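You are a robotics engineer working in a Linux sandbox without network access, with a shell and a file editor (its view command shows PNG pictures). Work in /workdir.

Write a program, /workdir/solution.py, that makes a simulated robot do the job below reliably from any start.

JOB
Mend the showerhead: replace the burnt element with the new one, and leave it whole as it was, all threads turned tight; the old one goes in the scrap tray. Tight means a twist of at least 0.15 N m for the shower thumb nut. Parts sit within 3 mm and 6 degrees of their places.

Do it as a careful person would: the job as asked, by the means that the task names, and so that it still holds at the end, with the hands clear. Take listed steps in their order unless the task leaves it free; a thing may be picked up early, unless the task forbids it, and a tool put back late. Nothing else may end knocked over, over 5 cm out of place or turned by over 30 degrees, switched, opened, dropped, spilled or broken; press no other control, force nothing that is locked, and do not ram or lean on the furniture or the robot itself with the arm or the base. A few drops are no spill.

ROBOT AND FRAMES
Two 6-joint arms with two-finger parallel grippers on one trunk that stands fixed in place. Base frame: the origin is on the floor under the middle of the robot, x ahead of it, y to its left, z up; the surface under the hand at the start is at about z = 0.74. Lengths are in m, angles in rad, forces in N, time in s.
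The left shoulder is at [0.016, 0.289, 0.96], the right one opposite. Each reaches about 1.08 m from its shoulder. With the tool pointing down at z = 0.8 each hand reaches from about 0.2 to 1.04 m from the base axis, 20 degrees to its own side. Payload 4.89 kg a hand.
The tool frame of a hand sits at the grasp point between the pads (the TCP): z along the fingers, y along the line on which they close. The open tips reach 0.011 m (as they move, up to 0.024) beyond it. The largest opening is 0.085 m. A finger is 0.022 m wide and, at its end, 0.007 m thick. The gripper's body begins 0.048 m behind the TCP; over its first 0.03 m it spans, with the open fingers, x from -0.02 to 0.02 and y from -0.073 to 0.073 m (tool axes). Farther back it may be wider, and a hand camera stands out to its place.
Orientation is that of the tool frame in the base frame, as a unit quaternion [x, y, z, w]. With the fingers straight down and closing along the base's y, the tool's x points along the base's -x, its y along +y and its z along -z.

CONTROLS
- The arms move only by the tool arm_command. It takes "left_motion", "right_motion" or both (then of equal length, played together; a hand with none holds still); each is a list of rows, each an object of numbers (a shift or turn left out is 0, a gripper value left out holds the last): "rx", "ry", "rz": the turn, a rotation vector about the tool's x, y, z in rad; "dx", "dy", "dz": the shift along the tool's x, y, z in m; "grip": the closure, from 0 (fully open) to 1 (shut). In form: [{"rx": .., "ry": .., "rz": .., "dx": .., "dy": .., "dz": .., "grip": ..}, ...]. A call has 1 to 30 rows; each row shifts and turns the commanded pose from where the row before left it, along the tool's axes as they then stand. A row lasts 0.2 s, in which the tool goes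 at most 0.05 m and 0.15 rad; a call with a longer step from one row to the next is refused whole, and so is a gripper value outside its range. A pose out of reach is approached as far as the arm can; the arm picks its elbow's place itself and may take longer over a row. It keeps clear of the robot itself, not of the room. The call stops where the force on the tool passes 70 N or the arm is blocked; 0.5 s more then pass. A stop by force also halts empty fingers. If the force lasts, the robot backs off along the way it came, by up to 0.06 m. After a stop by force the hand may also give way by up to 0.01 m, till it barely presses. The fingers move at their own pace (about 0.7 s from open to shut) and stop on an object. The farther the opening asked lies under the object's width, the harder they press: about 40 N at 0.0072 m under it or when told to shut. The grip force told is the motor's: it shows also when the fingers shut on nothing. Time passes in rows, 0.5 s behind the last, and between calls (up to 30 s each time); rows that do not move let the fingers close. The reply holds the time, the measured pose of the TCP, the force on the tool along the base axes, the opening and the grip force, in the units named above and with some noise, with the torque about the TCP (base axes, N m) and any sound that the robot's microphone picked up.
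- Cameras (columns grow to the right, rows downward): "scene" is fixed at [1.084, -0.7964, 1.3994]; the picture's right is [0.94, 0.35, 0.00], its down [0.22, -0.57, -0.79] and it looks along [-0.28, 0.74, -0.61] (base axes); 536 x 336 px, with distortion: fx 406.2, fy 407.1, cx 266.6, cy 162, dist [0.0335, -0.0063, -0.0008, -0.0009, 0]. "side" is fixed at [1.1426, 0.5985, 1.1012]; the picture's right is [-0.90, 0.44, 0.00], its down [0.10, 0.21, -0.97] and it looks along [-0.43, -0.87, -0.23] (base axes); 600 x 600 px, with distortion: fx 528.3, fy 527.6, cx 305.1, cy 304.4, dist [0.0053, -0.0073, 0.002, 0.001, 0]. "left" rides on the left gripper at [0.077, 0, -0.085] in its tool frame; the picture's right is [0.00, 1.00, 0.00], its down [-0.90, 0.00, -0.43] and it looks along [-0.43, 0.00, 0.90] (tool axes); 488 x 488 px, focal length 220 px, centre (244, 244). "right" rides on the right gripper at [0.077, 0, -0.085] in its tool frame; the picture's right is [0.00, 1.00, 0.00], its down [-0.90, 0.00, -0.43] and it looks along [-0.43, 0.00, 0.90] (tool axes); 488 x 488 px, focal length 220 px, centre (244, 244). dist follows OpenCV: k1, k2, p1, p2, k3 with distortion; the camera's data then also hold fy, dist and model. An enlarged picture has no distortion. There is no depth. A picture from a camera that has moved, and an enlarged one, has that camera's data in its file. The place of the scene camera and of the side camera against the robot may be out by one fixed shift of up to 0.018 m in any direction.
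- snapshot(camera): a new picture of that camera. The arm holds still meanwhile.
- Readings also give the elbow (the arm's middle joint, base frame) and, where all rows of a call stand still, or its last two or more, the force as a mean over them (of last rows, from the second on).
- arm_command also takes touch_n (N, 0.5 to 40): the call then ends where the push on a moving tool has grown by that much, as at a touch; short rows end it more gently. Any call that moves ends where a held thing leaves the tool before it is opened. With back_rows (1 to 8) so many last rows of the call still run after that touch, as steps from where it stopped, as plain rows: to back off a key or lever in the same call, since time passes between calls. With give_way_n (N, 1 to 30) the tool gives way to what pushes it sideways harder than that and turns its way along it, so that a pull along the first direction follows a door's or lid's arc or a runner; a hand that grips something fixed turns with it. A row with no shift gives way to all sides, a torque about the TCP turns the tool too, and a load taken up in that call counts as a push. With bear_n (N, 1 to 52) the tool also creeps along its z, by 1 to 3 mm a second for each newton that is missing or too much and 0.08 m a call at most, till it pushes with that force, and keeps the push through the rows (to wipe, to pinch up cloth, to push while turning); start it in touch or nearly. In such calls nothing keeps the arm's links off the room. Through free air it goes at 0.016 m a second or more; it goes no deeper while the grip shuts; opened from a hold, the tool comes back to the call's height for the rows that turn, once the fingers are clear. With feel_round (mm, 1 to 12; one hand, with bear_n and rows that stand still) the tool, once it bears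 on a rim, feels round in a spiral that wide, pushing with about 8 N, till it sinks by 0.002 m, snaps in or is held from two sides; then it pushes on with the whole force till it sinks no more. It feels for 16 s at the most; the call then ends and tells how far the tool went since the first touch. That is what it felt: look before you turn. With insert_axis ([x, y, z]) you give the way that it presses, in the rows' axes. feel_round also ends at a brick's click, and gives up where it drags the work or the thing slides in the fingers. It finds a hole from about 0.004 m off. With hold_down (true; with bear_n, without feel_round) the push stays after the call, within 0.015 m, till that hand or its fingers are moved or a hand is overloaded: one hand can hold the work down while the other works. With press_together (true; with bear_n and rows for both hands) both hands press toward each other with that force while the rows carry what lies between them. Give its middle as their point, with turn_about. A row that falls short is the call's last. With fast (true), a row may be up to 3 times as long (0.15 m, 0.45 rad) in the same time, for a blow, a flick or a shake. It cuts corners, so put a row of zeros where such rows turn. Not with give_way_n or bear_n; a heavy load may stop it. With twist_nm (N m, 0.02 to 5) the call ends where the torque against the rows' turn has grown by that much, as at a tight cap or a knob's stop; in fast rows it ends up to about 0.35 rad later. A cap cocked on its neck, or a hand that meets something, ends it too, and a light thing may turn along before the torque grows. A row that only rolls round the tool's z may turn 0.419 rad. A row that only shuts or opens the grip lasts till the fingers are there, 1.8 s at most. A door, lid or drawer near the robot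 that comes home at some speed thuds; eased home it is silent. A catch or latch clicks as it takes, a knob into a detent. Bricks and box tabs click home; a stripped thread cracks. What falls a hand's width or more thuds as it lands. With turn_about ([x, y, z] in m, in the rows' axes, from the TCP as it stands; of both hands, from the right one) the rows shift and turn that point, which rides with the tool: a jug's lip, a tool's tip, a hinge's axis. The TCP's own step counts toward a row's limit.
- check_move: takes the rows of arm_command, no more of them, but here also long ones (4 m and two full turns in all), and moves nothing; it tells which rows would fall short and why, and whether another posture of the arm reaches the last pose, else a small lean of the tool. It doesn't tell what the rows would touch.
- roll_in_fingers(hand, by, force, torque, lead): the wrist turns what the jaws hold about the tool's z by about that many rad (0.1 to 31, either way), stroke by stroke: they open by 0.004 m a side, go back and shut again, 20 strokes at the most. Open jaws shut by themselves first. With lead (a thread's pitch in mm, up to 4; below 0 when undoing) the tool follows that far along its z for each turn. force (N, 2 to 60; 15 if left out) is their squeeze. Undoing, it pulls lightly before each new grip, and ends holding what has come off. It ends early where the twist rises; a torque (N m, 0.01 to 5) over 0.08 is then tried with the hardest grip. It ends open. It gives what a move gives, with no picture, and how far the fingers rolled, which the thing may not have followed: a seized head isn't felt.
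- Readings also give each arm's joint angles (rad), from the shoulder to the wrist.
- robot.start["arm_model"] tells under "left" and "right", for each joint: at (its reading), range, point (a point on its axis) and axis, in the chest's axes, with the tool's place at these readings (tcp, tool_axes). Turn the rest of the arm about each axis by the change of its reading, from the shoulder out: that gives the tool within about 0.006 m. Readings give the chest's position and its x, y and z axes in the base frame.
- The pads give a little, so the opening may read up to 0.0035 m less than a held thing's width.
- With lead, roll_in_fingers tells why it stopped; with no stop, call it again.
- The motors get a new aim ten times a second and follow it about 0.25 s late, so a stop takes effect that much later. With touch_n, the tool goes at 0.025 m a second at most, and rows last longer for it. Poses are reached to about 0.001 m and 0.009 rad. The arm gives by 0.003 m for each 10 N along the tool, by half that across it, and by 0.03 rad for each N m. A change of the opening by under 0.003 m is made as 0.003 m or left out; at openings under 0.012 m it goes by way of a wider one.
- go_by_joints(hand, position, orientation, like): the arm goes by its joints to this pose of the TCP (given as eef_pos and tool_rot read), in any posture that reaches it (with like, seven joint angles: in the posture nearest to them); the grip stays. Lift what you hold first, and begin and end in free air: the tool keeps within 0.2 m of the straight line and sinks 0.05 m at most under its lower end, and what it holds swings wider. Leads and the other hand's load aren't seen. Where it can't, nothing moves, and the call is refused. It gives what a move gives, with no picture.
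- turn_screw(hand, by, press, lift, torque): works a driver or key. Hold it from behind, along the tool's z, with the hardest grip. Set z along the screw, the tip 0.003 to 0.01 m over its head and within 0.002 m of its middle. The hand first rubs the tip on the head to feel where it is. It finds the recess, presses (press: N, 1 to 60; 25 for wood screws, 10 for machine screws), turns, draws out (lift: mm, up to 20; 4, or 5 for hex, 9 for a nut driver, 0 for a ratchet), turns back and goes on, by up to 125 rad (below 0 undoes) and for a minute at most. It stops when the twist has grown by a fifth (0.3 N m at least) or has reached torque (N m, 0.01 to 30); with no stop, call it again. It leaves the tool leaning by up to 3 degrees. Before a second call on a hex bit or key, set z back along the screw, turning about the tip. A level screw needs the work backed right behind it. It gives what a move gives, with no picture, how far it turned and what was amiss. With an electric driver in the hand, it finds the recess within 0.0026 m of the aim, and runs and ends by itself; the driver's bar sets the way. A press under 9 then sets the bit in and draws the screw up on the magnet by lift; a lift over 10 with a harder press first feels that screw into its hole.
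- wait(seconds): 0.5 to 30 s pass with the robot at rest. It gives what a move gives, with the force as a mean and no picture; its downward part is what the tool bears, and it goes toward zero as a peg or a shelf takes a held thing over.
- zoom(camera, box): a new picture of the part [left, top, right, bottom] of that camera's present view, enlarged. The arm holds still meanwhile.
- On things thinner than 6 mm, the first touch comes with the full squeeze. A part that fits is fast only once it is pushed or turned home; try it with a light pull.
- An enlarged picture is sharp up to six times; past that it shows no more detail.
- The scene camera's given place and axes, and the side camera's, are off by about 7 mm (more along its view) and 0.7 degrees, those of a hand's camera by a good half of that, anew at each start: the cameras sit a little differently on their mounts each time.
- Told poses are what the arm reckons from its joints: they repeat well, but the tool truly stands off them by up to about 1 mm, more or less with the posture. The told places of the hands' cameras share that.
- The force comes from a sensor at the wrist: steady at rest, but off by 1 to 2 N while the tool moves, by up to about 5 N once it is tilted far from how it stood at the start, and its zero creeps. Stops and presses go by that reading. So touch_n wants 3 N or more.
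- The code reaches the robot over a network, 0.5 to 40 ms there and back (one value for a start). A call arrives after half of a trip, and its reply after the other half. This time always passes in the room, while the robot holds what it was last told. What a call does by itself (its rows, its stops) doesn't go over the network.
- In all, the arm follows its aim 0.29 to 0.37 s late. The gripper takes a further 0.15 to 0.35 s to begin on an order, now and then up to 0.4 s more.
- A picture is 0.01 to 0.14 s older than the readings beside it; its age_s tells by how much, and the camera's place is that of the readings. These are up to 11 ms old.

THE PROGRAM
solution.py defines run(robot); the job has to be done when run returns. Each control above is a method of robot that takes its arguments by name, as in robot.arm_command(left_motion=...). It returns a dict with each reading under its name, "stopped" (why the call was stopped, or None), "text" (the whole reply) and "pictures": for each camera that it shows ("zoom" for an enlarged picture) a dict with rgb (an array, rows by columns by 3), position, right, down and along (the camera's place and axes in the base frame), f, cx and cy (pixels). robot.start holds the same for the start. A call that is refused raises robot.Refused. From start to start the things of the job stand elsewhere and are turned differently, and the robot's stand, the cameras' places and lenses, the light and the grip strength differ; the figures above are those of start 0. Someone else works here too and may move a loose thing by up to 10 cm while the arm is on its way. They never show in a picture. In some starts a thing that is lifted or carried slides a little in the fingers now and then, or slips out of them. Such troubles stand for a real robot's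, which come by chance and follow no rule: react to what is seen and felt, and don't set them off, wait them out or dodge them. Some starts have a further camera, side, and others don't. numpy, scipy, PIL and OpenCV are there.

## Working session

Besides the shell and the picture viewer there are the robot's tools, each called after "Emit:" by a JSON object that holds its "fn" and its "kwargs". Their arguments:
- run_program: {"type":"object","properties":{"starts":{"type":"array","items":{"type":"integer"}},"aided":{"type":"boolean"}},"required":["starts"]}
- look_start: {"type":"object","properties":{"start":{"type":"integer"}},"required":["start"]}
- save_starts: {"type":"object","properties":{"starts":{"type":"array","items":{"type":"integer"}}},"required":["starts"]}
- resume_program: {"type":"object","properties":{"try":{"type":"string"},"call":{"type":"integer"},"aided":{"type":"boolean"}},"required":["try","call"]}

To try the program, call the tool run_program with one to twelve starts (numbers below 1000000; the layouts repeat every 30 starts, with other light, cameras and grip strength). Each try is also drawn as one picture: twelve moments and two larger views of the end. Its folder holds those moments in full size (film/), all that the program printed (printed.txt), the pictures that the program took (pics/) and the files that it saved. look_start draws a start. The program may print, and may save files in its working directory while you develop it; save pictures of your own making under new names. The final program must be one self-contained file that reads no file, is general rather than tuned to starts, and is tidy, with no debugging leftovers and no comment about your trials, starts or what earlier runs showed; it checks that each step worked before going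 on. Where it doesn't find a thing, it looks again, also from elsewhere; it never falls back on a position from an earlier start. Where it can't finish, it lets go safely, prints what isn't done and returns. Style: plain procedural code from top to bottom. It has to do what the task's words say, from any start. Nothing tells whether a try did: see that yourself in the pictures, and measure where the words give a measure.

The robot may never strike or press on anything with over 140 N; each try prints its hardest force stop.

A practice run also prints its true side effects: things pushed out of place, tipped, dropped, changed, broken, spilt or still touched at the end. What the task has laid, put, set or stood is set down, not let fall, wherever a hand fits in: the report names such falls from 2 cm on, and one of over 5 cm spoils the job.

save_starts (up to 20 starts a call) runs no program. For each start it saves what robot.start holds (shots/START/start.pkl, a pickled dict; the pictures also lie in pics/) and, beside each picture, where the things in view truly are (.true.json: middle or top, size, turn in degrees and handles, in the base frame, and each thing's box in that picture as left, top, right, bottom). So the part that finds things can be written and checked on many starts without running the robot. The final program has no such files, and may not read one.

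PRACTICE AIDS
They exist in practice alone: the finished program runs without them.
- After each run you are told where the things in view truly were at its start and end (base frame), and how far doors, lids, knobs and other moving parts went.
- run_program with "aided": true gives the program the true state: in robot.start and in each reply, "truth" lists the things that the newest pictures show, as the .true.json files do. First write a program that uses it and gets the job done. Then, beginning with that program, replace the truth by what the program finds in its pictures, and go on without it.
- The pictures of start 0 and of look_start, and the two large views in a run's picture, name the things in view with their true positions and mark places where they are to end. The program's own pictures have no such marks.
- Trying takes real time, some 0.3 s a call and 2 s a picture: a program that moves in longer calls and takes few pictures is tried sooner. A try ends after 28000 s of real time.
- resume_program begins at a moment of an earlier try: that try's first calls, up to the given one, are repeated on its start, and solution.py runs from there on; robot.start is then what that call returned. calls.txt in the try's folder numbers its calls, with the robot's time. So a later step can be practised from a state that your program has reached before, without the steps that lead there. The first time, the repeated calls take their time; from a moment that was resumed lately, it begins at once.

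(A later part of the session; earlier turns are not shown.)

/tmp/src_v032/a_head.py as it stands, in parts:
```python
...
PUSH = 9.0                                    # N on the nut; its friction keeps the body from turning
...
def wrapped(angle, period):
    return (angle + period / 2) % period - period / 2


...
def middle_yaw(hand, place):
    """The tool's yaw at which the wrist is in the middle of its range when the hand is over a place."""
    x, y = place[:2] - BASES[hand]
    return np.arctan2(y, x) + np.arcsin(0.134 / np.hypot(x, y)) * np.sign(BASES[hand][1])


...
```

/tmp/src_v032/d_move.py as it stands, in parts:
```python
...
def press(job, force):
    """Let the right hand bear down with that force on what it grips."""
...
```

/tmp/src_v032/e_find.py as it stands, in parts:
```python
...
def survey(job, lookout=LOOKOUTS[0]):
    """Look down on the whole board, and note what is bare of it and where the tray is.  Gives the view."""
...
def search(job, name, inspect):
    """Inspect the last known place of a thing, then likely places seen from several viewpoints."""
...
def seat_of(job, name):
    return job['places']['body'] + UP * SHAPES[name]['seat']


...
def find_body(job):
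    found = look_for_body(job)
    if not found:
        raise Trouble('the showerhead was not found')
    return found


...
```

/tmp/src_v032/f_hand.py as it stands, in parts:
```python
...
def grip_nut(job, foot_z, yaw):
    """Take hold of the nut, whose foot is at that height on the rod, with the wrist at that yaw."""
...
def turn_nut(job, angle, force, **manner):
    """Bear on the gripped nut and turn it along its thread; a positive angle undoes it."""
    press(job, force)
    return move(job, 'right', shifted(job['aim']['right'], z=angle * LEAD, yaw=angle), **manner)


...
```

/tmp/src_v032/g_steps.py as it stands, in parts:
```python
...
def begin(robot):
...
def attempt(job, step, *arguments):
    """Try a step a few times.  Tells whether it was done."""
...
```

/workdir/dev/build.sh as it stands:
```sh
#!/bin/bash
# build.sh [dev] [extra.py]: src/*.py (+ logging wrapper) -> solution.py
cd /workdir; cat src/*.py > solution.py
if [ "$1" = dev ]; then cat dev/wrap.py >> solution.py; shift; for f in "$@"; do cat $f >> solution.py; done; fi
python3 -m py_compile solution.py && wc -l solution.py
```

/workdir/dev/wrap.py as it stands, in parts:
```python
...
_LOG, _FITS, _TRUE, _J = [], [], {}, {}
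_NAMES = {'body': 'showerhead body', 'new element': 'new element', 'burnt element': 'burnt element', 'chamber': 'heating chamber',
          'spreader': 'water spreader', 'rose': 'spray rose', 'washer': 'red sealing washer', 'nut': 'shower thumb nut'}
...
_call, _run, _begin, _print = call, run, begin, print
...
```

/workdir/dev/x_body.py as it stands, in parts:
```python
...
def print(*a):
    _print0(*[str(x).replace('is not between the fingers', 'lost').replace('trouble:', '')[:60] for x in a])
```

Emit:
{"fn": "run_program", "kwargs": {"starts": [282,283,284,285,22,23,24,25,26,27,28,29], "aided": false}}

```text
start 282: the program ran to its end; ended at 821 s after 529 calls; force stops 0; side effects: none; picture: runs/033_start282/film.png
truly, at the start (base frame, m): showerhead body middle [0.884, -0.11, 0.802], turned 125.0 degrees; new element middle [0.83, -0.349, 0.764], turned -57.0 degrees; spray rose middle [0.906, -0.14, 0.814], turned 125.0 degrees; red sealing washer middle [0.906, -0.14, 0.848], turned 125.0 degrees; shower thumb nut middle [0.906, -0.14, 0.859], turned 125.0 degrees; shower scrap top [0.74, 0.111, 0.752], turned 90.0 degrees; showerhead leaflet middle [0.55, -0.219, 0.873], turned 91.0 degrees; repair board middle [0.825, -0.179, 0.744], turned 90.0 degrees; scrap tray middle [0.74, 0.111, 0.759], turned 90.0 degrees
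truly, at the end (base frame, m): showerhead body middle [0.861, -0.116, 0.802], turned 124.0 degrees; new element middle [0.881, -0.146, 0.794], turned -56.0 degrees; spray rose middle [0.882, -0.145, 0.814], turned 119.0 degrees; red sealing washer middle [0.882, -0.145, 0.848], turned 118.0 degrees; shower thumb nut middle [0.882, -0.146, 0.859], turned -104.0 degrees; burnt element middle [0.739, 0.111, 0.768], turned 112.0 degrees; shower scrap top [0.74, 0.111, 0.752], turned 90.0 degrees; showerhead leaflet middle [0.55, -0.219, 0.873], turned 91.0 degrees
done: measure the showerhead
done: find the scrap tray
done: find the new element
done: take off the nut
done: take off the washer
done: take off the rose
done: take off the spreader
done: take off the chamber
done: take off the burnt element
done: fit the new element
done: fit the chamber
done: fit the spreader
done: fit the rose
done: fit the washer
done: fit the nut
done: tighten the nut
done: check that it is whole
done: scrap the burnt element

start 283: the program ran to its end; ended at 867 s after 592 calls; force stops 0; side effects: none; picture: runs/033_start283/film.png
truly, at the start (base frame, m): showerhead body middle [0.862, -0.187, 0.802], turned 79.0 degrees; new element middle [0.704, -0.278, 0.764], turned 43.0 degrees; spray rose middle [0.855, -0.224, 0.814], turned 79.0 degrees; red sealing washer middle [0.855, -0.224, 0.848], turned 79.0 degrees; shower thumb nut middle [0.855, -0.224, 0.859], turned 79.0 degrees; shower scrap top [0.747, 0.099, 0.752], turned 91.0 degrees; showerhead leaflet middle [0.548, -0.209, 0.873], turned 91.0 degrees; scrap tray middle [0.747, 0.099, 0.759], turned 91.0 degrees; repair board middle [0.835, -0.19, 0.744], turned 91.0 degrees
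truly, at the end (base frame, m): showerhead body middle [0.862, -0.187, 0.802], turned 79.0 degrees; new element middle [0.856, -0.223, 0.794], turned 79.0 degrees; spray rose middle [0.855, -0.224, 0.814], turned 79.0 degrees; red sealing washer middle [0.855, -0.224, 0.848], turned 74.0 degrees; shower thumb nut middle [0.855, -0.224, 0.859], turned -142.0 degrees; burnt element middle [0.747, 0.099, 0.768], turned 67.0 degrees; shower scrap top [0.747, 0.099, 0.752], turned 91.0 degrees; showerhead leaflet middle [0.548, -0.209, 0.873], turned 91.0 degrees
done: measure the showerhead
done: find the scrap tray
done: find the new element
done: take off the nut
done: take off the washer
done: take off the rose
done: take off the spreader
done: take off the chamber
done: take off the burnt element
done: fit the new element
done: fit the chamber
trouble: the spreader does not go onto the rod
done: fit the spreader
done: fit the rose
done: fit the washer
done: fit the nut
done: tighten the nut
done: check that it is whole
done: scrap the burnt element

start 284: the program ran to its end; ended at 791 s after 515 calls; force stops 0; side effects: none; picture: runs/033_start284/film.png
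truly, at the start (base frame, m): showerhead body middle [0.851, -0.133, 0.802], turned 41.0 degrees; new element middle [0.708, -0.232, 0.764], turned -59.0 degrees; spray rose middle [0.823, -0.157, 0.814], turned 41.0 degrees; red sealing washer middle [0.823, -0.157, 0.848], turned 41.0 degrees; shower thumb nut middle [0.823, -0.157, 0.859], turned 41.0 degrees; shower scrap top [0.696, 0.126, 0.752], turned 91.0 degrees; scrap tray middle [0.696, 0.126, 0.759], turned 91.0 degrees; showerhead leaflet middle [0.503, -0.15, 0.873], turned 90.0 degrees
truly, at the end (base frame, m): showerhead body middle [0.852, -0.133, 0.802], turned 40.0 degrees; new element middle [0.824, -0.156, 0.794], turned -140.0 degrees; spray rose middle [0.824, -0.156, 0.814], turned 41.0 degrees; red sealing washer middle [0.823, -0.156, 0.848], turned 38.0 degrees; shower thumb nut middle [0.824, -0.157, 0.859], turned -126.0 degrees; burnt element middle [0.696, 0.127, 0.768], turned 67.0 degrees; shower scrap top [0.697, 0.127, 0.752], turned 91.0 degrees; showerhead leaflet middle [0.503, -0.15, 0.873], turned 90.0 degrees
done: measure the showerhead
done: find the scrap tray
done: find the new element
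trouble: the nut is not between the fingers
done: take off the nut
done: take off the washer
done: take off the rose
done: take off the spreader
done: take off the chamber
done: take off the burnt element
done: fit the new element
trouble: the chamber is not between the fingers
done: fit the chamber
done: fit the spreader
done: fit the rose
done: fit the washer
done: fit the nut
done: tighten the nut
done: check that it is whole
done: scrap the burnt element

start 285: the program ran to its end; ended at 742 s after 483 calls; force stops 0; side effects: none; picture: runs/033_start285/film.png
truly, at the start (base frame, m): showerhead body middle [0.826, -0.236, 0.802], turned 97.0 degrees; new element middle [0.686, -0.395, 0.764], turned 79.0 degrees; spray rose middle [0.83, -0.273, 0.814], turned 97.0 degrees; red sealing washer middle [0.83, -0.273, 0.848], turned 97.0 degrees; shower thumb nut middle [0.83, -0.273, 0.859], turned 97.0 degrees; shower scrap top [0.691, 0.089, 0.752], turned 90.0 degrees; scrap tray middle [0.691, 0.089, 0.759], turned 90.0 degrees; showerhead leaflet middle [0.503, -0.2, 0.873], turned 90.0 degrees
truly, at the end (base frame, m): showerhead body middle [0.83, -0.237, 0.802], turned 95.0 degrees; new element middle [0.833, -0.274, 0.794], turned 95.0 degrees; spray rose middle [0.833, -0.274, 0.814], turned 95.0 degrees; red sealing washer middle [0.833, -0.274, 0.848], turned 97.0 degrees; shower thumb nut middle [0.833, -0.274, 0.859], turned -119.0 degrees; burnt element middle [0.692, 0.089, 0.768], turned 113.0 degrees; shower scrap top [0.691, 0.089, 0.752], turned 90.0 degrees; showerhead leaflet middle [0.503, -0.2, 0.873], turned 90.0 degrees
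done: measure the showerhead
done: find the scrap tray
done: find the new element
done: take off the nut
done: take off the washer
done: take off the rose
done: take off the spreader
done: take off the chamber
done: take off the burnt element
done: fit the new element
done: fit the chamber
done: fit the spreader
done: fit the rose
done: fit the washer
done: fit the nut
done: tighten the nut
done: check that it is whole
done: scrap the burnt element

start 22: the program ran to its end; ended at 805 s after 523 calls; force stops 0; side effects: none; picture: runs/033_start22/film.png
truly, at the start (base frame, m): showerhead body middle [0.818, -0.092, 0.802], turned 122.0 degrees; new element middle [0.718, -0.283, 0.764], turned -62.0 degrees; spray rose middle [0.837, -0.124, 0.814], turned 122.0 degrees; red sealing washer middle [0.837, -0.124, 0.848], turned 122.0 degrees; shower thumb nut middle [0.837, -0.124, 0.859], turned 122.0 degrees; shower scrap top [0.756, 0.09, 0.752], turned 89.0 degrees; showerhead leaflet middle [0.553, -0.2, 0.873], turned 90.0 degrees; scrap tray middle [0.756, 0.09, 0.759], turned 89.0 degrees; repair board middle [0.835, -0.201, 0.744], turned 89.0 degrees
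truly, at the end (base frame, m): showerhead body middle [0.817, -0.092, 0.802], turned 119.0 degrees; new element middle [0.834, -0.124, 0.794], turned -61.0 degrees; spray rose middle [0.835, -0.124, 0.814], turned 118.0 degrees; red sealing washer middle [0.835, -0.124, 0.848], turned 110.0 degrees; shower thumb nut middle [0.835, -0.124, 0.859], turned -99.0 degrees; burnt element middle [0.754, 0.09, 0.768], turned 112.0 degrees; shower scrap top [0.756, 0.091, 0.752], turned 89.0 degrees; showerhead leaflet middle [0.553, -0.2, 0.873], turned 90.0 degrees
done: measure the showerhead
done: find the scrap tray
done: find the new element
done: take off the nut
done: take off the washer
done: take off the rose
done: take off the spreader
done: take off the chamber
done: take off the burnt element
done: fit the new element
done: fit the chamber
trouble: the spreader is not between the fingers
done: fit the spreader
done: fit the rose
done: fit the washer
done: fit the nut
done: tighten the nut
done: check that it is whole
done: scrap the burnt element

start 23: the program ran to its end; ended at 700 s after 467 calls; force stops 0; side effects: none; picture: runs/033_start23/film.png
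truly, at the start (base frame, m): showerhead body middle [0.771, -0.208, 0.802], turned 53.0 degrees; new element middle [0.736, -0.417, 0.764], turned -151.0 degrees; spray rose middle [0.749, -0.238, 0.814], turned 53.0 degrees; red sealing washer middle [0.749, -0.238, 0.848], turned 53.0 degrees; shower thumb nut middle [0.749, -0.238, 0.859], turned 53.0 degrees; shower scrap top [0.738, 0.08, 0.752], turned 90.0 degrees; showerhead leaflet middle [0.553, -0.2, 0.873], turned 90.0 degrees
truly, at the end (base frame, m): showerhead body middle [0.772, -0.21, 0.802], turned 53.0 degrees; new element middle [0.75, -0.239, 0.794], turned -126.0 degrees; spray rose middle [0.75, -0.24, 0.814], turned 53.0 degrees; red sealing washer middle [0.75, -0.239, 0.848], turned 56.0 degrees; shower thumb nut middle [0.75, -0.239, 0.859], turned -165.0 degrees; burnt element middle [0.738, 0.08, 0.768], turned 69.0 degrees; shower scrap top [0.739, 0.081, 0.752], turned 90.0 degrees; showerhead leaflet middle [0.553, -0.2, 0.873], turned 90.0 degrees
done: measure the showerhead
done: find the scrap tray
done: find the new element
done: take off the nut
done: take off the washer
done: take off the rose
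done: take off the spreader
done: take off the chamber
done: take off the burnt element
done: fit the new element
done: fit the chamber
done: fit the spreader
done: fit the rose
done: fit the washer
done: fit the nut
done: tighten the nut
done: check that it is whole
done: scrap the burnt element

start 24: the program ran to its end; ended at 739 s after 483 calls; force stops 0; side effects: none; picture: runs/033_start24/film.png
truly, at the start (base frame, m): showerhead body middle [0.848, -0.145, 0.802], turned 61.0 degrees; new element middle [0.708, -0.088, 0.764], turned 89.0 degrees; spray rose middle [0.83, -0.178, 0.814], turned 61.0 degrees; red sealing washer middle [0.83, -0.178, 0.848], turned 61.0 degrees; shower thumb nut middle [0.83, -0.178, 0.859], turned 61.0 degrees; shower scrap top [0.695, 0.235, 0.752], turned 90.0 degrees; showerhead leaflet middle [0.501, -0.068, 0.873], turned 90.0 degrees; scrap tray middle [0.695, 0.235, 0.759], turned 90.0 degrees; repair board middle [0.778, -0.056, 0.744], turned 90.0 degrees
truly, at the end (base frame, m): showerhead body middle [0.849, -0.146, 0.802], turned 61.0 degrees; new element middle [0.831, -0.177, 0.794], turned 60.0 degrees; spray rose middle [0.831, -0.179, 0.814], turned 62.0 degrees; red sealing washer middle [0.831, -0.179, 0.848], turned 68.0 degrees; shower thumb nut middle [0.831, -0.178, 0.859], turned -159.0 degrees; burnt element middle [0.696, 0.243, 0.768], turned 67.0 degrees; shower scrap top [0.696, 0.235, 0.752], turned 90.0 degrees
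done: measure the showerhead
done: find the scrap tray
done: find the new element
done: take off the nut
done: take off the washer
done: take off the rose
done: take off the spreader
done: take off the chamber
done: take off the burnt element
done: fit the new element
done: fit the chamber
done: fit the spreader
done: fit the rose
done: fit the washer
done: fit the nut
done: tighten the nut
done: check that it is whole
done: scrap the burnt element

start 25: the program ran to its end; ended at 785 s after 496 calls; force stops 0; side effects: none; picture: runs/033_start25/film.png
truly, at the start (base frame, m): showerhead body middle [0.834, -0.213, 0.802], turned 90.0 degrees; new element middle [0.738, -0.322, 0.764], turned -105.0 degrees; spray rose middle [0.834, -0.25, 0.814], turned 90.0 degrees; red sealing washer middle [0.834, -0.25, 0.848], turned 90.0 degrees; shower thumb nut middle [0.834, -0.25, 0.859], turned 90.0 degrees; shower scrap top [0.688, 0.064, 0.752], turned 92.0 degrees; showerhead leaflet middle [0.503, -0.25, 0.873], turned 90.0 degrees; repair board middle [0.783, -0.223, 0.744], turned 92.0 degrees; scrap tray middle [0.688, 0.064, 0.759], turned 92.0 degrees
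truly, at the end (base frame, m): showerhead body middle [0.835, -0.213, 0.802], turned 90.0 degrees; new element middle [0.835, -0.25, 0.794], turned -91.0 degrees; spray rose middle [0.836, -0.25, 0.814], turned 90.0 degrees; red sealing washer middle [0.835, -0.25, 0.848], turned 90.0 degrees; shower thumb nut middle [0.835, -0.25, 0.859], turned -130.0 degrees; burnt element middle [0.688, 0.064, 0.768], turned 112.0 degrees; shower scrap top [0.688, 0.064, 0.752], turned 92.0 degrees; showerhead leaflet middle [0.503, -0.25, 0.873], turned 90.0 degrees
done: measure the showerhead
done: find the scrap tray
done: find the new element
done: take off the nut
done: take off the washer
done: take off the rose
done: take off the spreader
done: take off the chamber
done: take off the burnt element
trouble: the new element is not between the fingers
done: fit the new element
done: fit the chamber
done: fit the spreader
done: fit the rose
done: fit the washer
done: fit the nut
done: tighten the nut
done: check that it is whole
done: scrap the burnt element

start 26: the program ran to its end; ended at 758 s after 498 calls; force stops 0; side effects: none; picture: runs/033_start26/film.png
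truly, at the start (base frame, m): showerhead body middle [0.855, -0.083, 0.802], turned 125.0 degrees; new element middle [0.716, -0.221, 0.764], turned -118.0 degrees; spray rose middle [0.876, -0.113, 0.814], turned 125.0 degrees; red sealing washer middle [0.876, -0.113, 0.848], turned 125.0 degrees; shower thumb nut middle [0.876, -0.113, 0.859], turned 125.0 degrees; shower scrap top [0.694, 0.24, 0.752], turned 92.0 degrees; scrap tray middle [0.694, 0.24, 0.759], turned 92.0 degrees; showerhead leaflet middle [0.503, -0.05, 0.873], turned 90.0 degrees; red t-shirt middle [0.824, 0.507, 0.772], its own corners (two of the hem, then the upper outer ends) [[0.842, 0.516, 0.761], [0.821, 0.522, 0.741], [0.805, 0.447, 0.741], [0.8, 0.612, 0.747]], the middle of its top edge [0.762, 0.511, 0.741], 19% lying open
truly, at the end (base frame, m): showerhead body middle [0.845, -0.089, 0.802], turned 125.0 degrees; new element middle [0.866, -0.119, 0.794], turned -55.0 degrees; spray rose middle [0.866, -0.119, 0.814], turned 125.0 degrees; red sealing washer middle [0.866, -0.119, 0.848], turned 122.0 degrees; shower thumb nut middle [0.866, -0.119, 0.859], turned -100.0 degrees; burnt element middle [0.695, 0.238, 0.768], turned 112.0 degrees; shower scrap top [0.694, 0.24, 0.752], turned 92.0 degrees
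done: measure the showerhead
done: find the scrap tray
done: find the new element
done: take off the nut
done: take off the washer
done: take off the rose
done: take off the spreader
done: take off the chamber
done: take off the burnt element
done: fit the new element
done: fit the chamber
done: fit the spreader
done: fit the rose
done: fit the washer
done: fit the nut
done: tighten the nut
done: check that it is whole
done: scrap the burnt element

start 27: the program ran to its end; ended at 744 s after 480 calls; force stops 0; side effects: none; picture: runs/033_start27/film.png
truly, at the start (base frame, m): showerhead body middle [0.822, -0.096, 0.802], turned 74.0 degrees; new element middle [0.654, -0.246, 0.764], turned -121.0 degrees; spray rose middle [0.812, -0.132, 0.814], turned 74.0 degrees; red sealing washer middle [0.812, -0.132, 0.848], turned 74.0 degrees; shower thumb nut middle [0.812, -0.132, 0.859], turned 74.0 degrees; shower scrap top [0.692, 0.133, 0.752], turned 90.0 degrees; scrap tray middle [0.692, 0.133, 0.759], turned 90.0 degrees; showerhead leaflet middle [0.503, -0.15, 0.873], turned 90.0 degrees; repair board middle [0.776, -0.157, 0.744], turned 90.0 degrees
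truly, at the end (base frame, m): showerhead body middle [0.822, -0.097, 0.802], turned 73.0 degrees; new element middle [0.81, -0.132, 0.794], turned -107.0 degrees; spray rose middle [0.811, -0.132, 0.814], turned 72.0 degrees; red sealing washer middle [0.811, -0.132, 0.848], turned 71.0 degrees; shower thumb nut middle [0.811, -0.132, 0.859], turned -147.0 degrees; burnt element middle [0.691, 0.133, 0.768], turned 68.0 degrees; shower scrap top [0.692, 0.134, 0.752], turned 90.0 degrees; showerhead leaflet middle [0.503, -0.15, 0.873], turned 90.0 degrees
done: measure the showerhead
done: find the scrap tray
done: find the new element
done: take off the nut
done: take off the washer
done: take off the rose
done: take off the spreader
done: take off the chamber
done: take off the burnt element
done: fit the new element
done: fit the chamber
done: fit the spreader
done: fit the rose
done: fit the washer
done: fit the nut
done: tighten the nut
done: check that it is whole
done: scrap the burnt element

start 28: the program ran to its end; ended at 756 s after 474 calls; force stops 0; side effects: none; picture: runs/033_start28/film.png
truly, at the start (base frame, m): showerhead body middle [0.764, -0.181, 0.802], turned 72.0 degrees; new element middle [0.818, -0.344, 0.764], turned -130.0 degrees; spray rose middle [0.753, -0.216, 0.814], turned 72.0 degrees; red sealing washer middle [0.753, -0.216, 0.848], turned 72.0 degrees; shower thumb nut middle [0.753, -0.216, 0.859], turned 72.0 degrees; shower scrap top [0.742, 0.062, 0.752], turned 91.0 degrees; scrap tray middle [0.742, 0.062, 0.759], turned 91.0 degrees; showerhead leaflet middle [0.553, -0.2, 0.873], turned 90.0 degrees; red t-shirt middle [0.874, 0.357, 0.772], its own corners (two of the hem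, then the upper outer ends) [[0.892, 0.366, 0.761], [0.871, 0.372, 0.741], [0.855, 0.297, 0.741], [0.85, 0.462, 0.747]], the middle of its top edge [0.812, 0.361, 0.741], 19% lying open
truly, at the end (base frame, m): showerhead body middle [0.764, -0.182, 0.802], turned 70.0 degrees; new element middle [0.751, -0.216, 0.794], turned -110.0 degrees; spray rose middle [0.751, -0.216, 0.814], turned 66.0 degrees; red sealing washer middle [0.752, -0.217, 0.848], turned 75.0 degrees; shower thumb nut middle [0.751, -0.217, 0.859], turned -145.0 degrees; burnt element middle [0.741, 0.063, 0.768], turned 67.0 degrees; shower scrap top [0.743, 0.063, 0.752], turned 91.0 degrees; showerhead leaflet middle [0.553, -0.2, 0.873], turned 90.0 degrees
done: measure the showerhead
done: find the scrap tray
done: find the new element
done: take off the nut
done: take off the washer
done: take off the rose
done: take off the spreader
done: take off the chamber
done: take off the burnt element
done: fit the new element
done: fit the chamber
done: fit the spreader
done: fit the rose
done: fit the washer
done: fit the nut
done: tighten the nut
done: check that it is whole
done: scrap the burnt element

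start 29: the program ran to its end; ended at 750 s after 497 calls; force stops 0; side effects: none; picture: runs/033_start29/film.png
truly, at the start (base frame, m): showerhead body middle [0.769, -0.149, 0.802], turned 71.0 degrees; new element middle [0.758, -0.311, 0.764], turned 80.0 degrees; spray rose middle [0.756, -0.184, 0.814], turned 71.0 degrees; red sealing washer middle [0.756, -0.184, 0.848], turned 71.0 degrees; shower thumb nut middle [0.756, -0.184, 0.859], turned 71.0 degrees; shower scrap top [0.746, 0.09, 0.752], turned 90.0 degrees; showerhead leaflet middle [0.554, -0.196, 0.873], turned 91.0 degrees; scrap tray middle [0.746, 0.09, 0.759], turned 90.0 degrees
truly, at the end (base frame, m): showerhead body middle [0.771, -0.149, 0.802], turned 71.0 degrees; new element middle [0.76, -0.184, 0.794], turned 70.0 degrees; spray rose middle [0.759, -0.184, 0.814], turned 68.0 degrees; red sealing washer middle [0.759, -0.184, 0.848], turned 63.0 degrees; shower thumb nut middle [0.759, -0.184, 0.859], turned -152.0 degrees; burnt element middle [0.747, 0.091, 0.768], turned 68.0 degrees; shower scrap top [0.747, 0.09, 0.752], turned 90.0 degrees; showerhead leaflet middle [0.554, -0.196, 0.873], turned 91.0 degrees
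done: measure the showerhead
done: find the scrap tray
done: find the new element
done: take off the nut
done: take off the washer
done: take off the rose
done: take off the spreader
done: take off the chamber
done: take off the burnt element
done: fit the new element
done: fit the chamber
done: fit the spreader
done: fit the rose
done: fit the washer
done: fit the nut
done: tighten the nut
done: check that it is whole
done: scrap the burnt element
```

```bash
cd /workdir; ls runs/033_start285 | head; tail -60 runs/033_start285/calls.txt | cut -c1-200
```

```text
calls.txt
film
film.png
pics
printed.txt
solution.py
424 663.9 s arm_command
425 665.0 s arm_command
426 666.1 s arm_command
427 667.1 s arm_command
428 668.2 s arm_command
429 669.3 s arm_command
430 670.4 s arm_command
431 671.2 s arm_command
432 672.3 s arm_command
433 673.4 s arm_command
434 674.6 s arm_command
435 675.8 s arm_command
436 677.0 s arm_command
437 678.1 s arm_command
438 679.0 s arm_command
439 680.0 s arm_command
440 681.1 s arm_command
441 682.2 s arm_command
442 683.0 s arm_command
443 684.1 s arm_command
444 685.2 s arm_command
445 686.5 s arm_command
446 687.3 s arm_command
447 688.5 s arm_command
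448 689.4 s go_by_joints
449 689.4 s zoom
450 689.5 s zoom
451 691.6 s arm_command
452 692.5 s go_by_joints
453 695.6 s arm_command
454 696.8 s arm_command
455 698.6 s arm_command
456 699.5 s arm_command
457 702.6 s arm_command
458 703.5 s go_by_joints
459 703.5 s snapshot
460 706.6 s arm_command
461 707.5 s go_by_joints
462 707.5 s zoom
463 709.8 s arm_command
464 710.6 s arm_command
465 711.5 s go_by_joints
466 712.8 s arm_command
467 714.2 s arm_command
468 715.5 s arm_command
469 718.0 s arm_command
470 719.1 s arm_command
471 719.9 s go_by_joints
472 720.0 s snapshot
473 724.6 s arm_command
474 726.3 s arm_command
475 729.2 s arm_command
476 730.3 s arm_command
477 731.5 s arm_command
478 732.8 s arm_command
479 734.5 s arm_command
480 737.6 s arm_command
481 738.5 s go_by_joints
482 738.5 s snapshot
483 742.2 s arm_command
```

View /workdir/runs/033_start284/film.png

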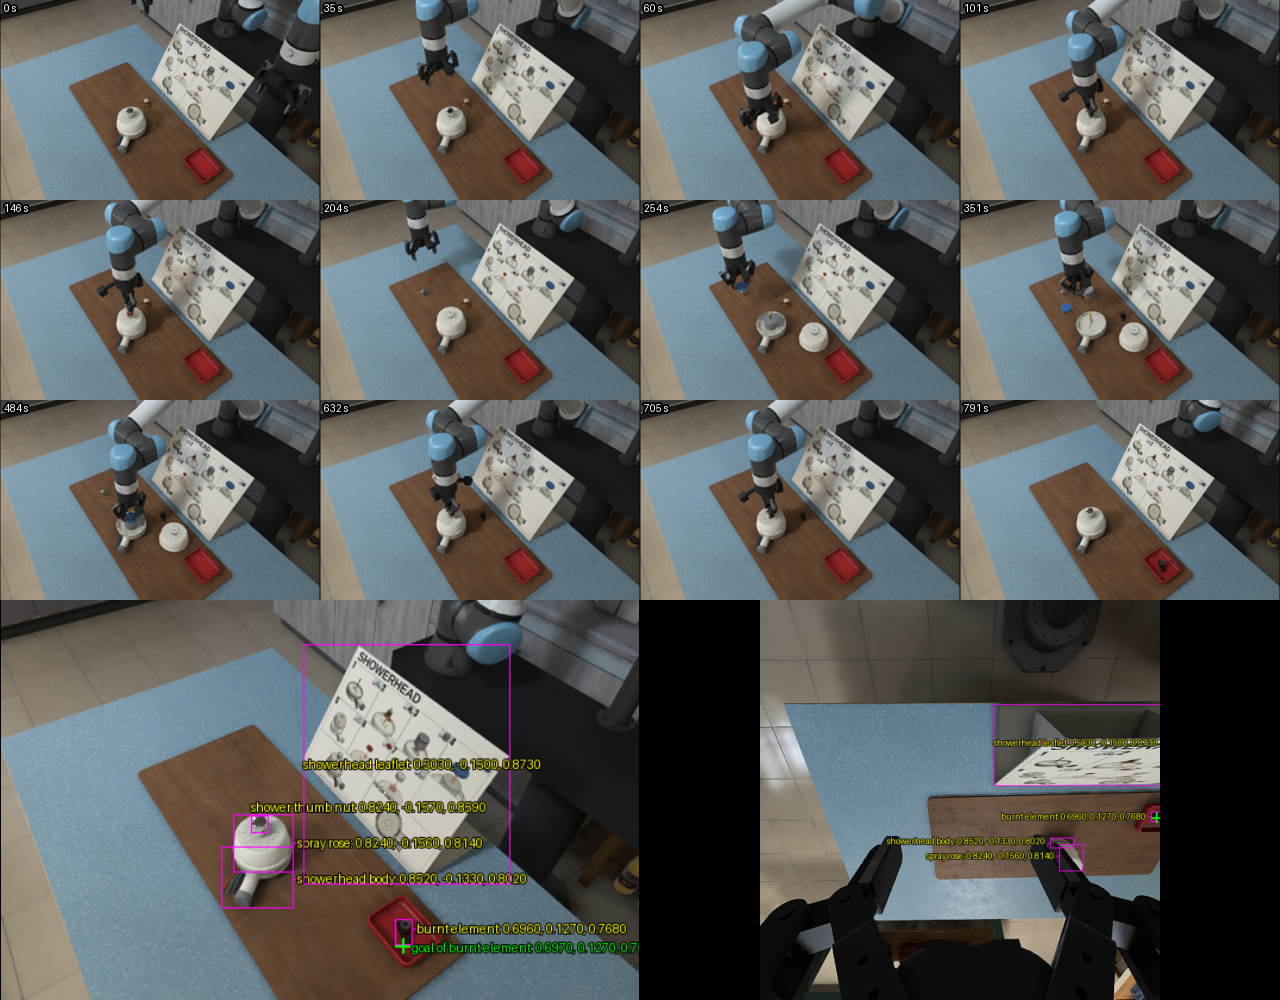

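```bash
cd /workdir && python3 - <<'E'
import re,glob,numpy as np
for r in sorted(glob.glob('runs/032*')):
    L=open(r+'/log.txt').read().split('\n')
    v=[]
    for l in L:
        m=re.search(r' r \[([^]]*)\] \[([^]]*)\] F \[([^]]*)\] Mz (\S+) gap (\S+)',l)
        if m and float(m.group(5))>.035 and float(m.group(1).split()[2])>895: v.append((float(l.split()[0]),float(m.group(4)),float(m.group(2).split()[0])))
    v=np.array(v); d=np.diff(v[:,1])
    j=[i for i,l in enumerate(L) if 'done: tighten' in l][0]; i=[i for i,l in enumerate(L) if 'done: fit the nut' in l][0]
    idle=[l for l in L[i:j] if 'touch_n' in l][-1]
    print(r[-3:],len(v),'mean %.3f sd %.3f diffsd %.3f'%(v[:,1].mean(),v[:,1].std(),d.std()/1.414),'late mean %.3f'%v[v[:,0]>500,1].mean(),'idle',re.search(r'Mz (\S+)',idle).group(1), re.search(r' f (\S+)',L[j-4]).group(1))
E
sed -n "$(grep -n 'done: fit the nut' runs/032_start277/log.txt | cut -d: -f1),$(grep -n 'done: tighten' runs/032_start277/log.txt | cut -d: -f1)p" runs/032_start277/log.txt | cut -c1-190 | tail -32; ls dev
```

```text
270 181 mean 0.010 sd 0.011 diffsd 0.009 late mean 0.012 idle 0.03 28.0
271 219 mean -0.004 sd 0.009 diffsd 0.006 late mean 0.001 idle 0.01 28.8
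272 185 mean -0.002 sd 0.016 diffsd 0.011 late mean -0.004 idle 0.01 25.8
273 178 mean 0.002 sd 0.014 diffsd 0.010 late mean -0.001 idle 0.03 40.9
274 182 mean 0.011 sd 0.013 diffsd 0.011 late mean 0.010 idle 0.04 41.8
275 194 mean -0.007 sd 0.009 diffsd 0.007 late mean -0.007 idle 0.01 45.0
276 183 mean 0.000 sd 0.011 diffsd 0.009 late mean -0.000 idle 0.03 39.1
277 183 mean 0.010 sd 0.010 diffsd 0.008 late mean 0.012 idle 0.0 42.6
278 196 mean -0.022 sd 0.012 diffsd 0.008 late mean -0.032 idle -0.03 40.7
279 194 mean 0.011 sd 0.015 diffsd 0.011 late mean 0.004 idle 0.01 28.2
280 180 mean 0.007 sd 0.011 diffsd 0.009 late mean 0.010 idle 0.01 26.2
281 181 mean 0.007 sd 0.015 diffsd 0.011 late mean 0.009 idle 0.0 33.1
 606.5 c408 arm 2 r [ 811.8 -177.4  879.6] [168.4  -0.2] F [-0.7  0.   7.3] Mz 0.01 gap 0.0296 f 42.5
 615.6 c409 arm 30 twist_nm r [ 812.  -177.5  879.1] [-3.4 -0.2] F [ 1.1 -2.2  6.8] Mz 0.02 gap 0.0296 f 43.2
 621.9 c410 arm 26 twist_nm r [ 812.1 -177.3  878.7] [-152.1   -0.1] F [-0.3  0.   5.5] Mz 0.03 gap 0.0296 f 42.3
 626.4 c411 arm 16 r [ 812.  -177.4  879.7] [168.6  -0.1] F [ 0.3 -0.1 -0.2] Mz 0.0 gap 0.0394 f 0.0
 628.1 c412 arm 2 r [ 811.9 -177.2  878.7] [168.6  -0.1] F [0.6 0.7 0. ] Mz 0.01 gap 0.0299 f 43.0
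 629.1 c413 arm 2 r [ 812.  -177.2  878.7] [168.5   0. ] F [-1.1  0.5  7.1] Mz -0.01 gap 0.0299 f 42.8
 630.0 c414 arm 1 r [ 812.  -177.2  878.7] [168.5   0. ] F [-1.7  0.6  9.2] Mz -0.03 gap 0.0299 f 42.6
 640.7 c415 arm 30 twist_nm r [ 812.4 -177.4  878.3] [-3.1 -0.2] F [ 0.6 -0.9  8.7] Mz 0.04 gap 0.0296 f 42.6
 646.6 c416 arm 26 twist_nm r [ 812.3 -177.4  877.9] [-152.3   -0.1] F [-1.4  0.7  8. ] Mz 0.02 gap 0.0296 f 43.0
 650.9 c417 arm 16 r [ 811.6 -176.9  878.4] [168.6  -0.1] F [ 0.5  0.3 -0.5] Mz 0.0 gap 0.0388 f 0.0
 652.4 c418 arm 2 r [ 811.6 -177.2  878.5] [168.6  -0.1] F [ 0.3 -1.1 -0.1] Mz 0.01 gap 0.0299 f 42.8
 653.5 c419 arm 2 r [ 811.6 -177.2  878.5] [168.6   0. ] F [-1.1 -0.9  9.1] Mz -0.01 gap 0.0299 f 43.5
 663.4 c420 arm 30 twist_nm r [ 812.6 -177.8  878.2] [-3.4 -0.3] F [ 2.7 -0.1  6.3] Mz 0.03 gap 0.0299 f 42.4
 669.3 c421 arm 26 twist_nm r [ 811.7 -178.   877.6] [-152.1   -0.2] F [-0.8 -1.3  7.7] Mz 0.04 gap 0.0299 f 42.9
 673.8 c422 arm 16 r [ 811.7 -177.6  878.8] [168.7  -0.2] F [ 0.5  0.2 -0.3] Mz 0.01 gap 0.0388 f 0.2
 675.4 c423 arm 2 r [ 811.8 -177.5  876.8] [168.7  -0.2] F [0.6 0.  0.1] Mz 0.03 gap 0.0296 f 43.0
 676.5 c424 arm 2 r [ 811.8 -177.6  876.8] [168.8  -0.3] F [-1.1 -0.9  7.5] Mz 0.04 gap 0.0296 f 41.8
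 683.1 c425 arm 30 twist_nm r [ 812.4 -177.2  876.6] [ 5.3 -0.2] F [0.4 0.2 0.4] Mz -0.1 gap 0.0296 f 43.2 stopped in row 30 (right hand): the torque grew by the amount asked; the commanded 
 684.2 c426 arm 2 r [ 812.5 -177.3  876.6] [ 5.5 -0.2] F [-1.4 -0.6  7.7] Mz -0.03 gap 0.0296 f 43.0
 685.3 c427 arm 2 r [ 812.5 -177.3  876.6] [ 3.6 -0.3] F [-1.7 -0.4  9.9] Mz 0.13 gap 0.0296 f 42.7
 686.4 c428 arm 2 r [ 812.5 -177.3  876.6] [ 1.4 -0.3] F [-1.6 -0.8  9.4] Mz 0.15 gap 0.0296 f 43.0
 687.4 c429 arm 2 r [ 812.5 -177.3  876.7] [-1.1 -0.5] F [-1.7 -0.6  9.3] Mz 0.14 gap 0.0296 f 42.9
 688.5 c430 arm 2 r [ 812.5 -177.3  876.7] [-3.4 -0.3] F [-1.6 -0.6  9.2] Mz 0.19 gap 0.0296 f 43.0
 689.6 c431 arm 2 r [ 812.5 -177.3  876.7] [-5.6 -0.5] F [-1.7 -1.1  9.3] Mz 0.19 gap 0.0296 f 42.7
 690.7 c432 arm 2 r [ 812.5 -177.3  876.7] [-7.8 -0.5] F [-2.2 -0.1  9.2] Mz 0.23 gap 0.0296 f 42.9
 691.8 c433 arm 2 r [ 812.6 -177.3  876.7] [-10.1  -0.4] F [-1.6 -0.3  9.6] Mz 0.26 gap 0.0296 f 42.7
 692.9 c434 arm 2 r [ 812.6 -177.2  876.7] [-12.4  -0.4] F [-1.4  0.1  9.3] Mz 0.25 gap 0.0296 f 42.6
 694.0 c435 arm 2 r [ 812.7 -177.2  876.7] [-14.6  -0.3] F [-1.  -0.3  9.3] Mz 0.31 gap 0.0296 f 42.6
 695.0 c436 arm 2 r [ 812.7 -177.3  876.7] [-15.1  -0.3] F [ 1.3 -0.1  0.2] Mz 0.12 gap 0.0296 f 43.1
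 696.3 c437 arm 1 r [ 812.7 -177.4  876.7] [-14.9  -0.5] F [ 0.6 -0.1 -0.2] Mz 0.03 gap 0.0476 f 0.0
 697.2 c438 arm 1 r [ 812.6 -177.5  902.5] [-14.9  -0.6] F [ 0.6  0.  -0.7] Mz 0.01 gap 0.0476 f 0.1
 697.2 ## done: tighten the nut
build.sh
cal011.pkl
dots0.py
dots1.py
drops.py
ed.py
fix.pkl
lib.py
m1.py
m2.py
meas.py
mk.sh
mk_bench.py
show.py
show_any.py
show_res.py
t1.py
t10.py
t2.py
t3.py
t4.py
t5.py
t6.py
t7.py
t8.py
t9.py
t_any.py
t_arm.py
t_bench.py
t_cand.py
t_chg.py
t_false.py
t_inbody.py
t_like.py
t_like2.py
t_like3.py
t_like4.py
t_mark.py
t_pins.py
t_share.py
t_tight.py
t_tip.py
t_wash.py
t_yaw.py
vis.py
wrap.py
x_body.py
x_drop.py
x_drop2.py
x_drop3.py
x_slip.py
x_torque.py
x_washer.py
```

```bash
cd /workdir && cat > dev/x_tight.py <<'E'


# ================= experiment: tighten the nut several times; measure the twist that it then takes to undo it
def _rel(job):
    survey(job)
    return wrapped(_TRUE[_NAMES['nut']]['yaw'] - _TRUE[_NAMES['body']]['yaw'], 360), _TRUE[_NAMES['body']]['yaw']
def _undo(job, force):
    find_body(job)
    grip_nut(job, seat_of(job, 'nut')[2], middle_yaw('right', job['places']['body']) - 0.8)
    out = []
    for _ in range(9):
        turn_nut(job, 0.035, force, roll=0.02)
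        out.append(round(100 * (job['held']['idle_twist'] - job['now']['right_moment'][2])))
    turn_nut(job, 1.6, PUSH, roll=0.2)
    press(job, 0); release(job, 'right')
    return out
def _run(robot):
    global THREAD
    job = begin(robot)
    attempt(job, calibrate)
    THREAD = 0.0
    _print('start', _rel(job), 'undo', _undo(job, PUSH))
    for k in range(4):
        ok = attempt(job, tighten_nut)
        _print(ok, _rel(job), 'undo', _undo(job, PUSH if k % 2 == 0 else 5), 'f %.0f' % _J.get('f', 0))
_release = release
def release(job, hand):
    _J['f'] = job['now']['right_finger_force']; _release(job, hand)
E
dev/build.sh dev dev/x_tight.py
```

```text
1560 solution.py
```

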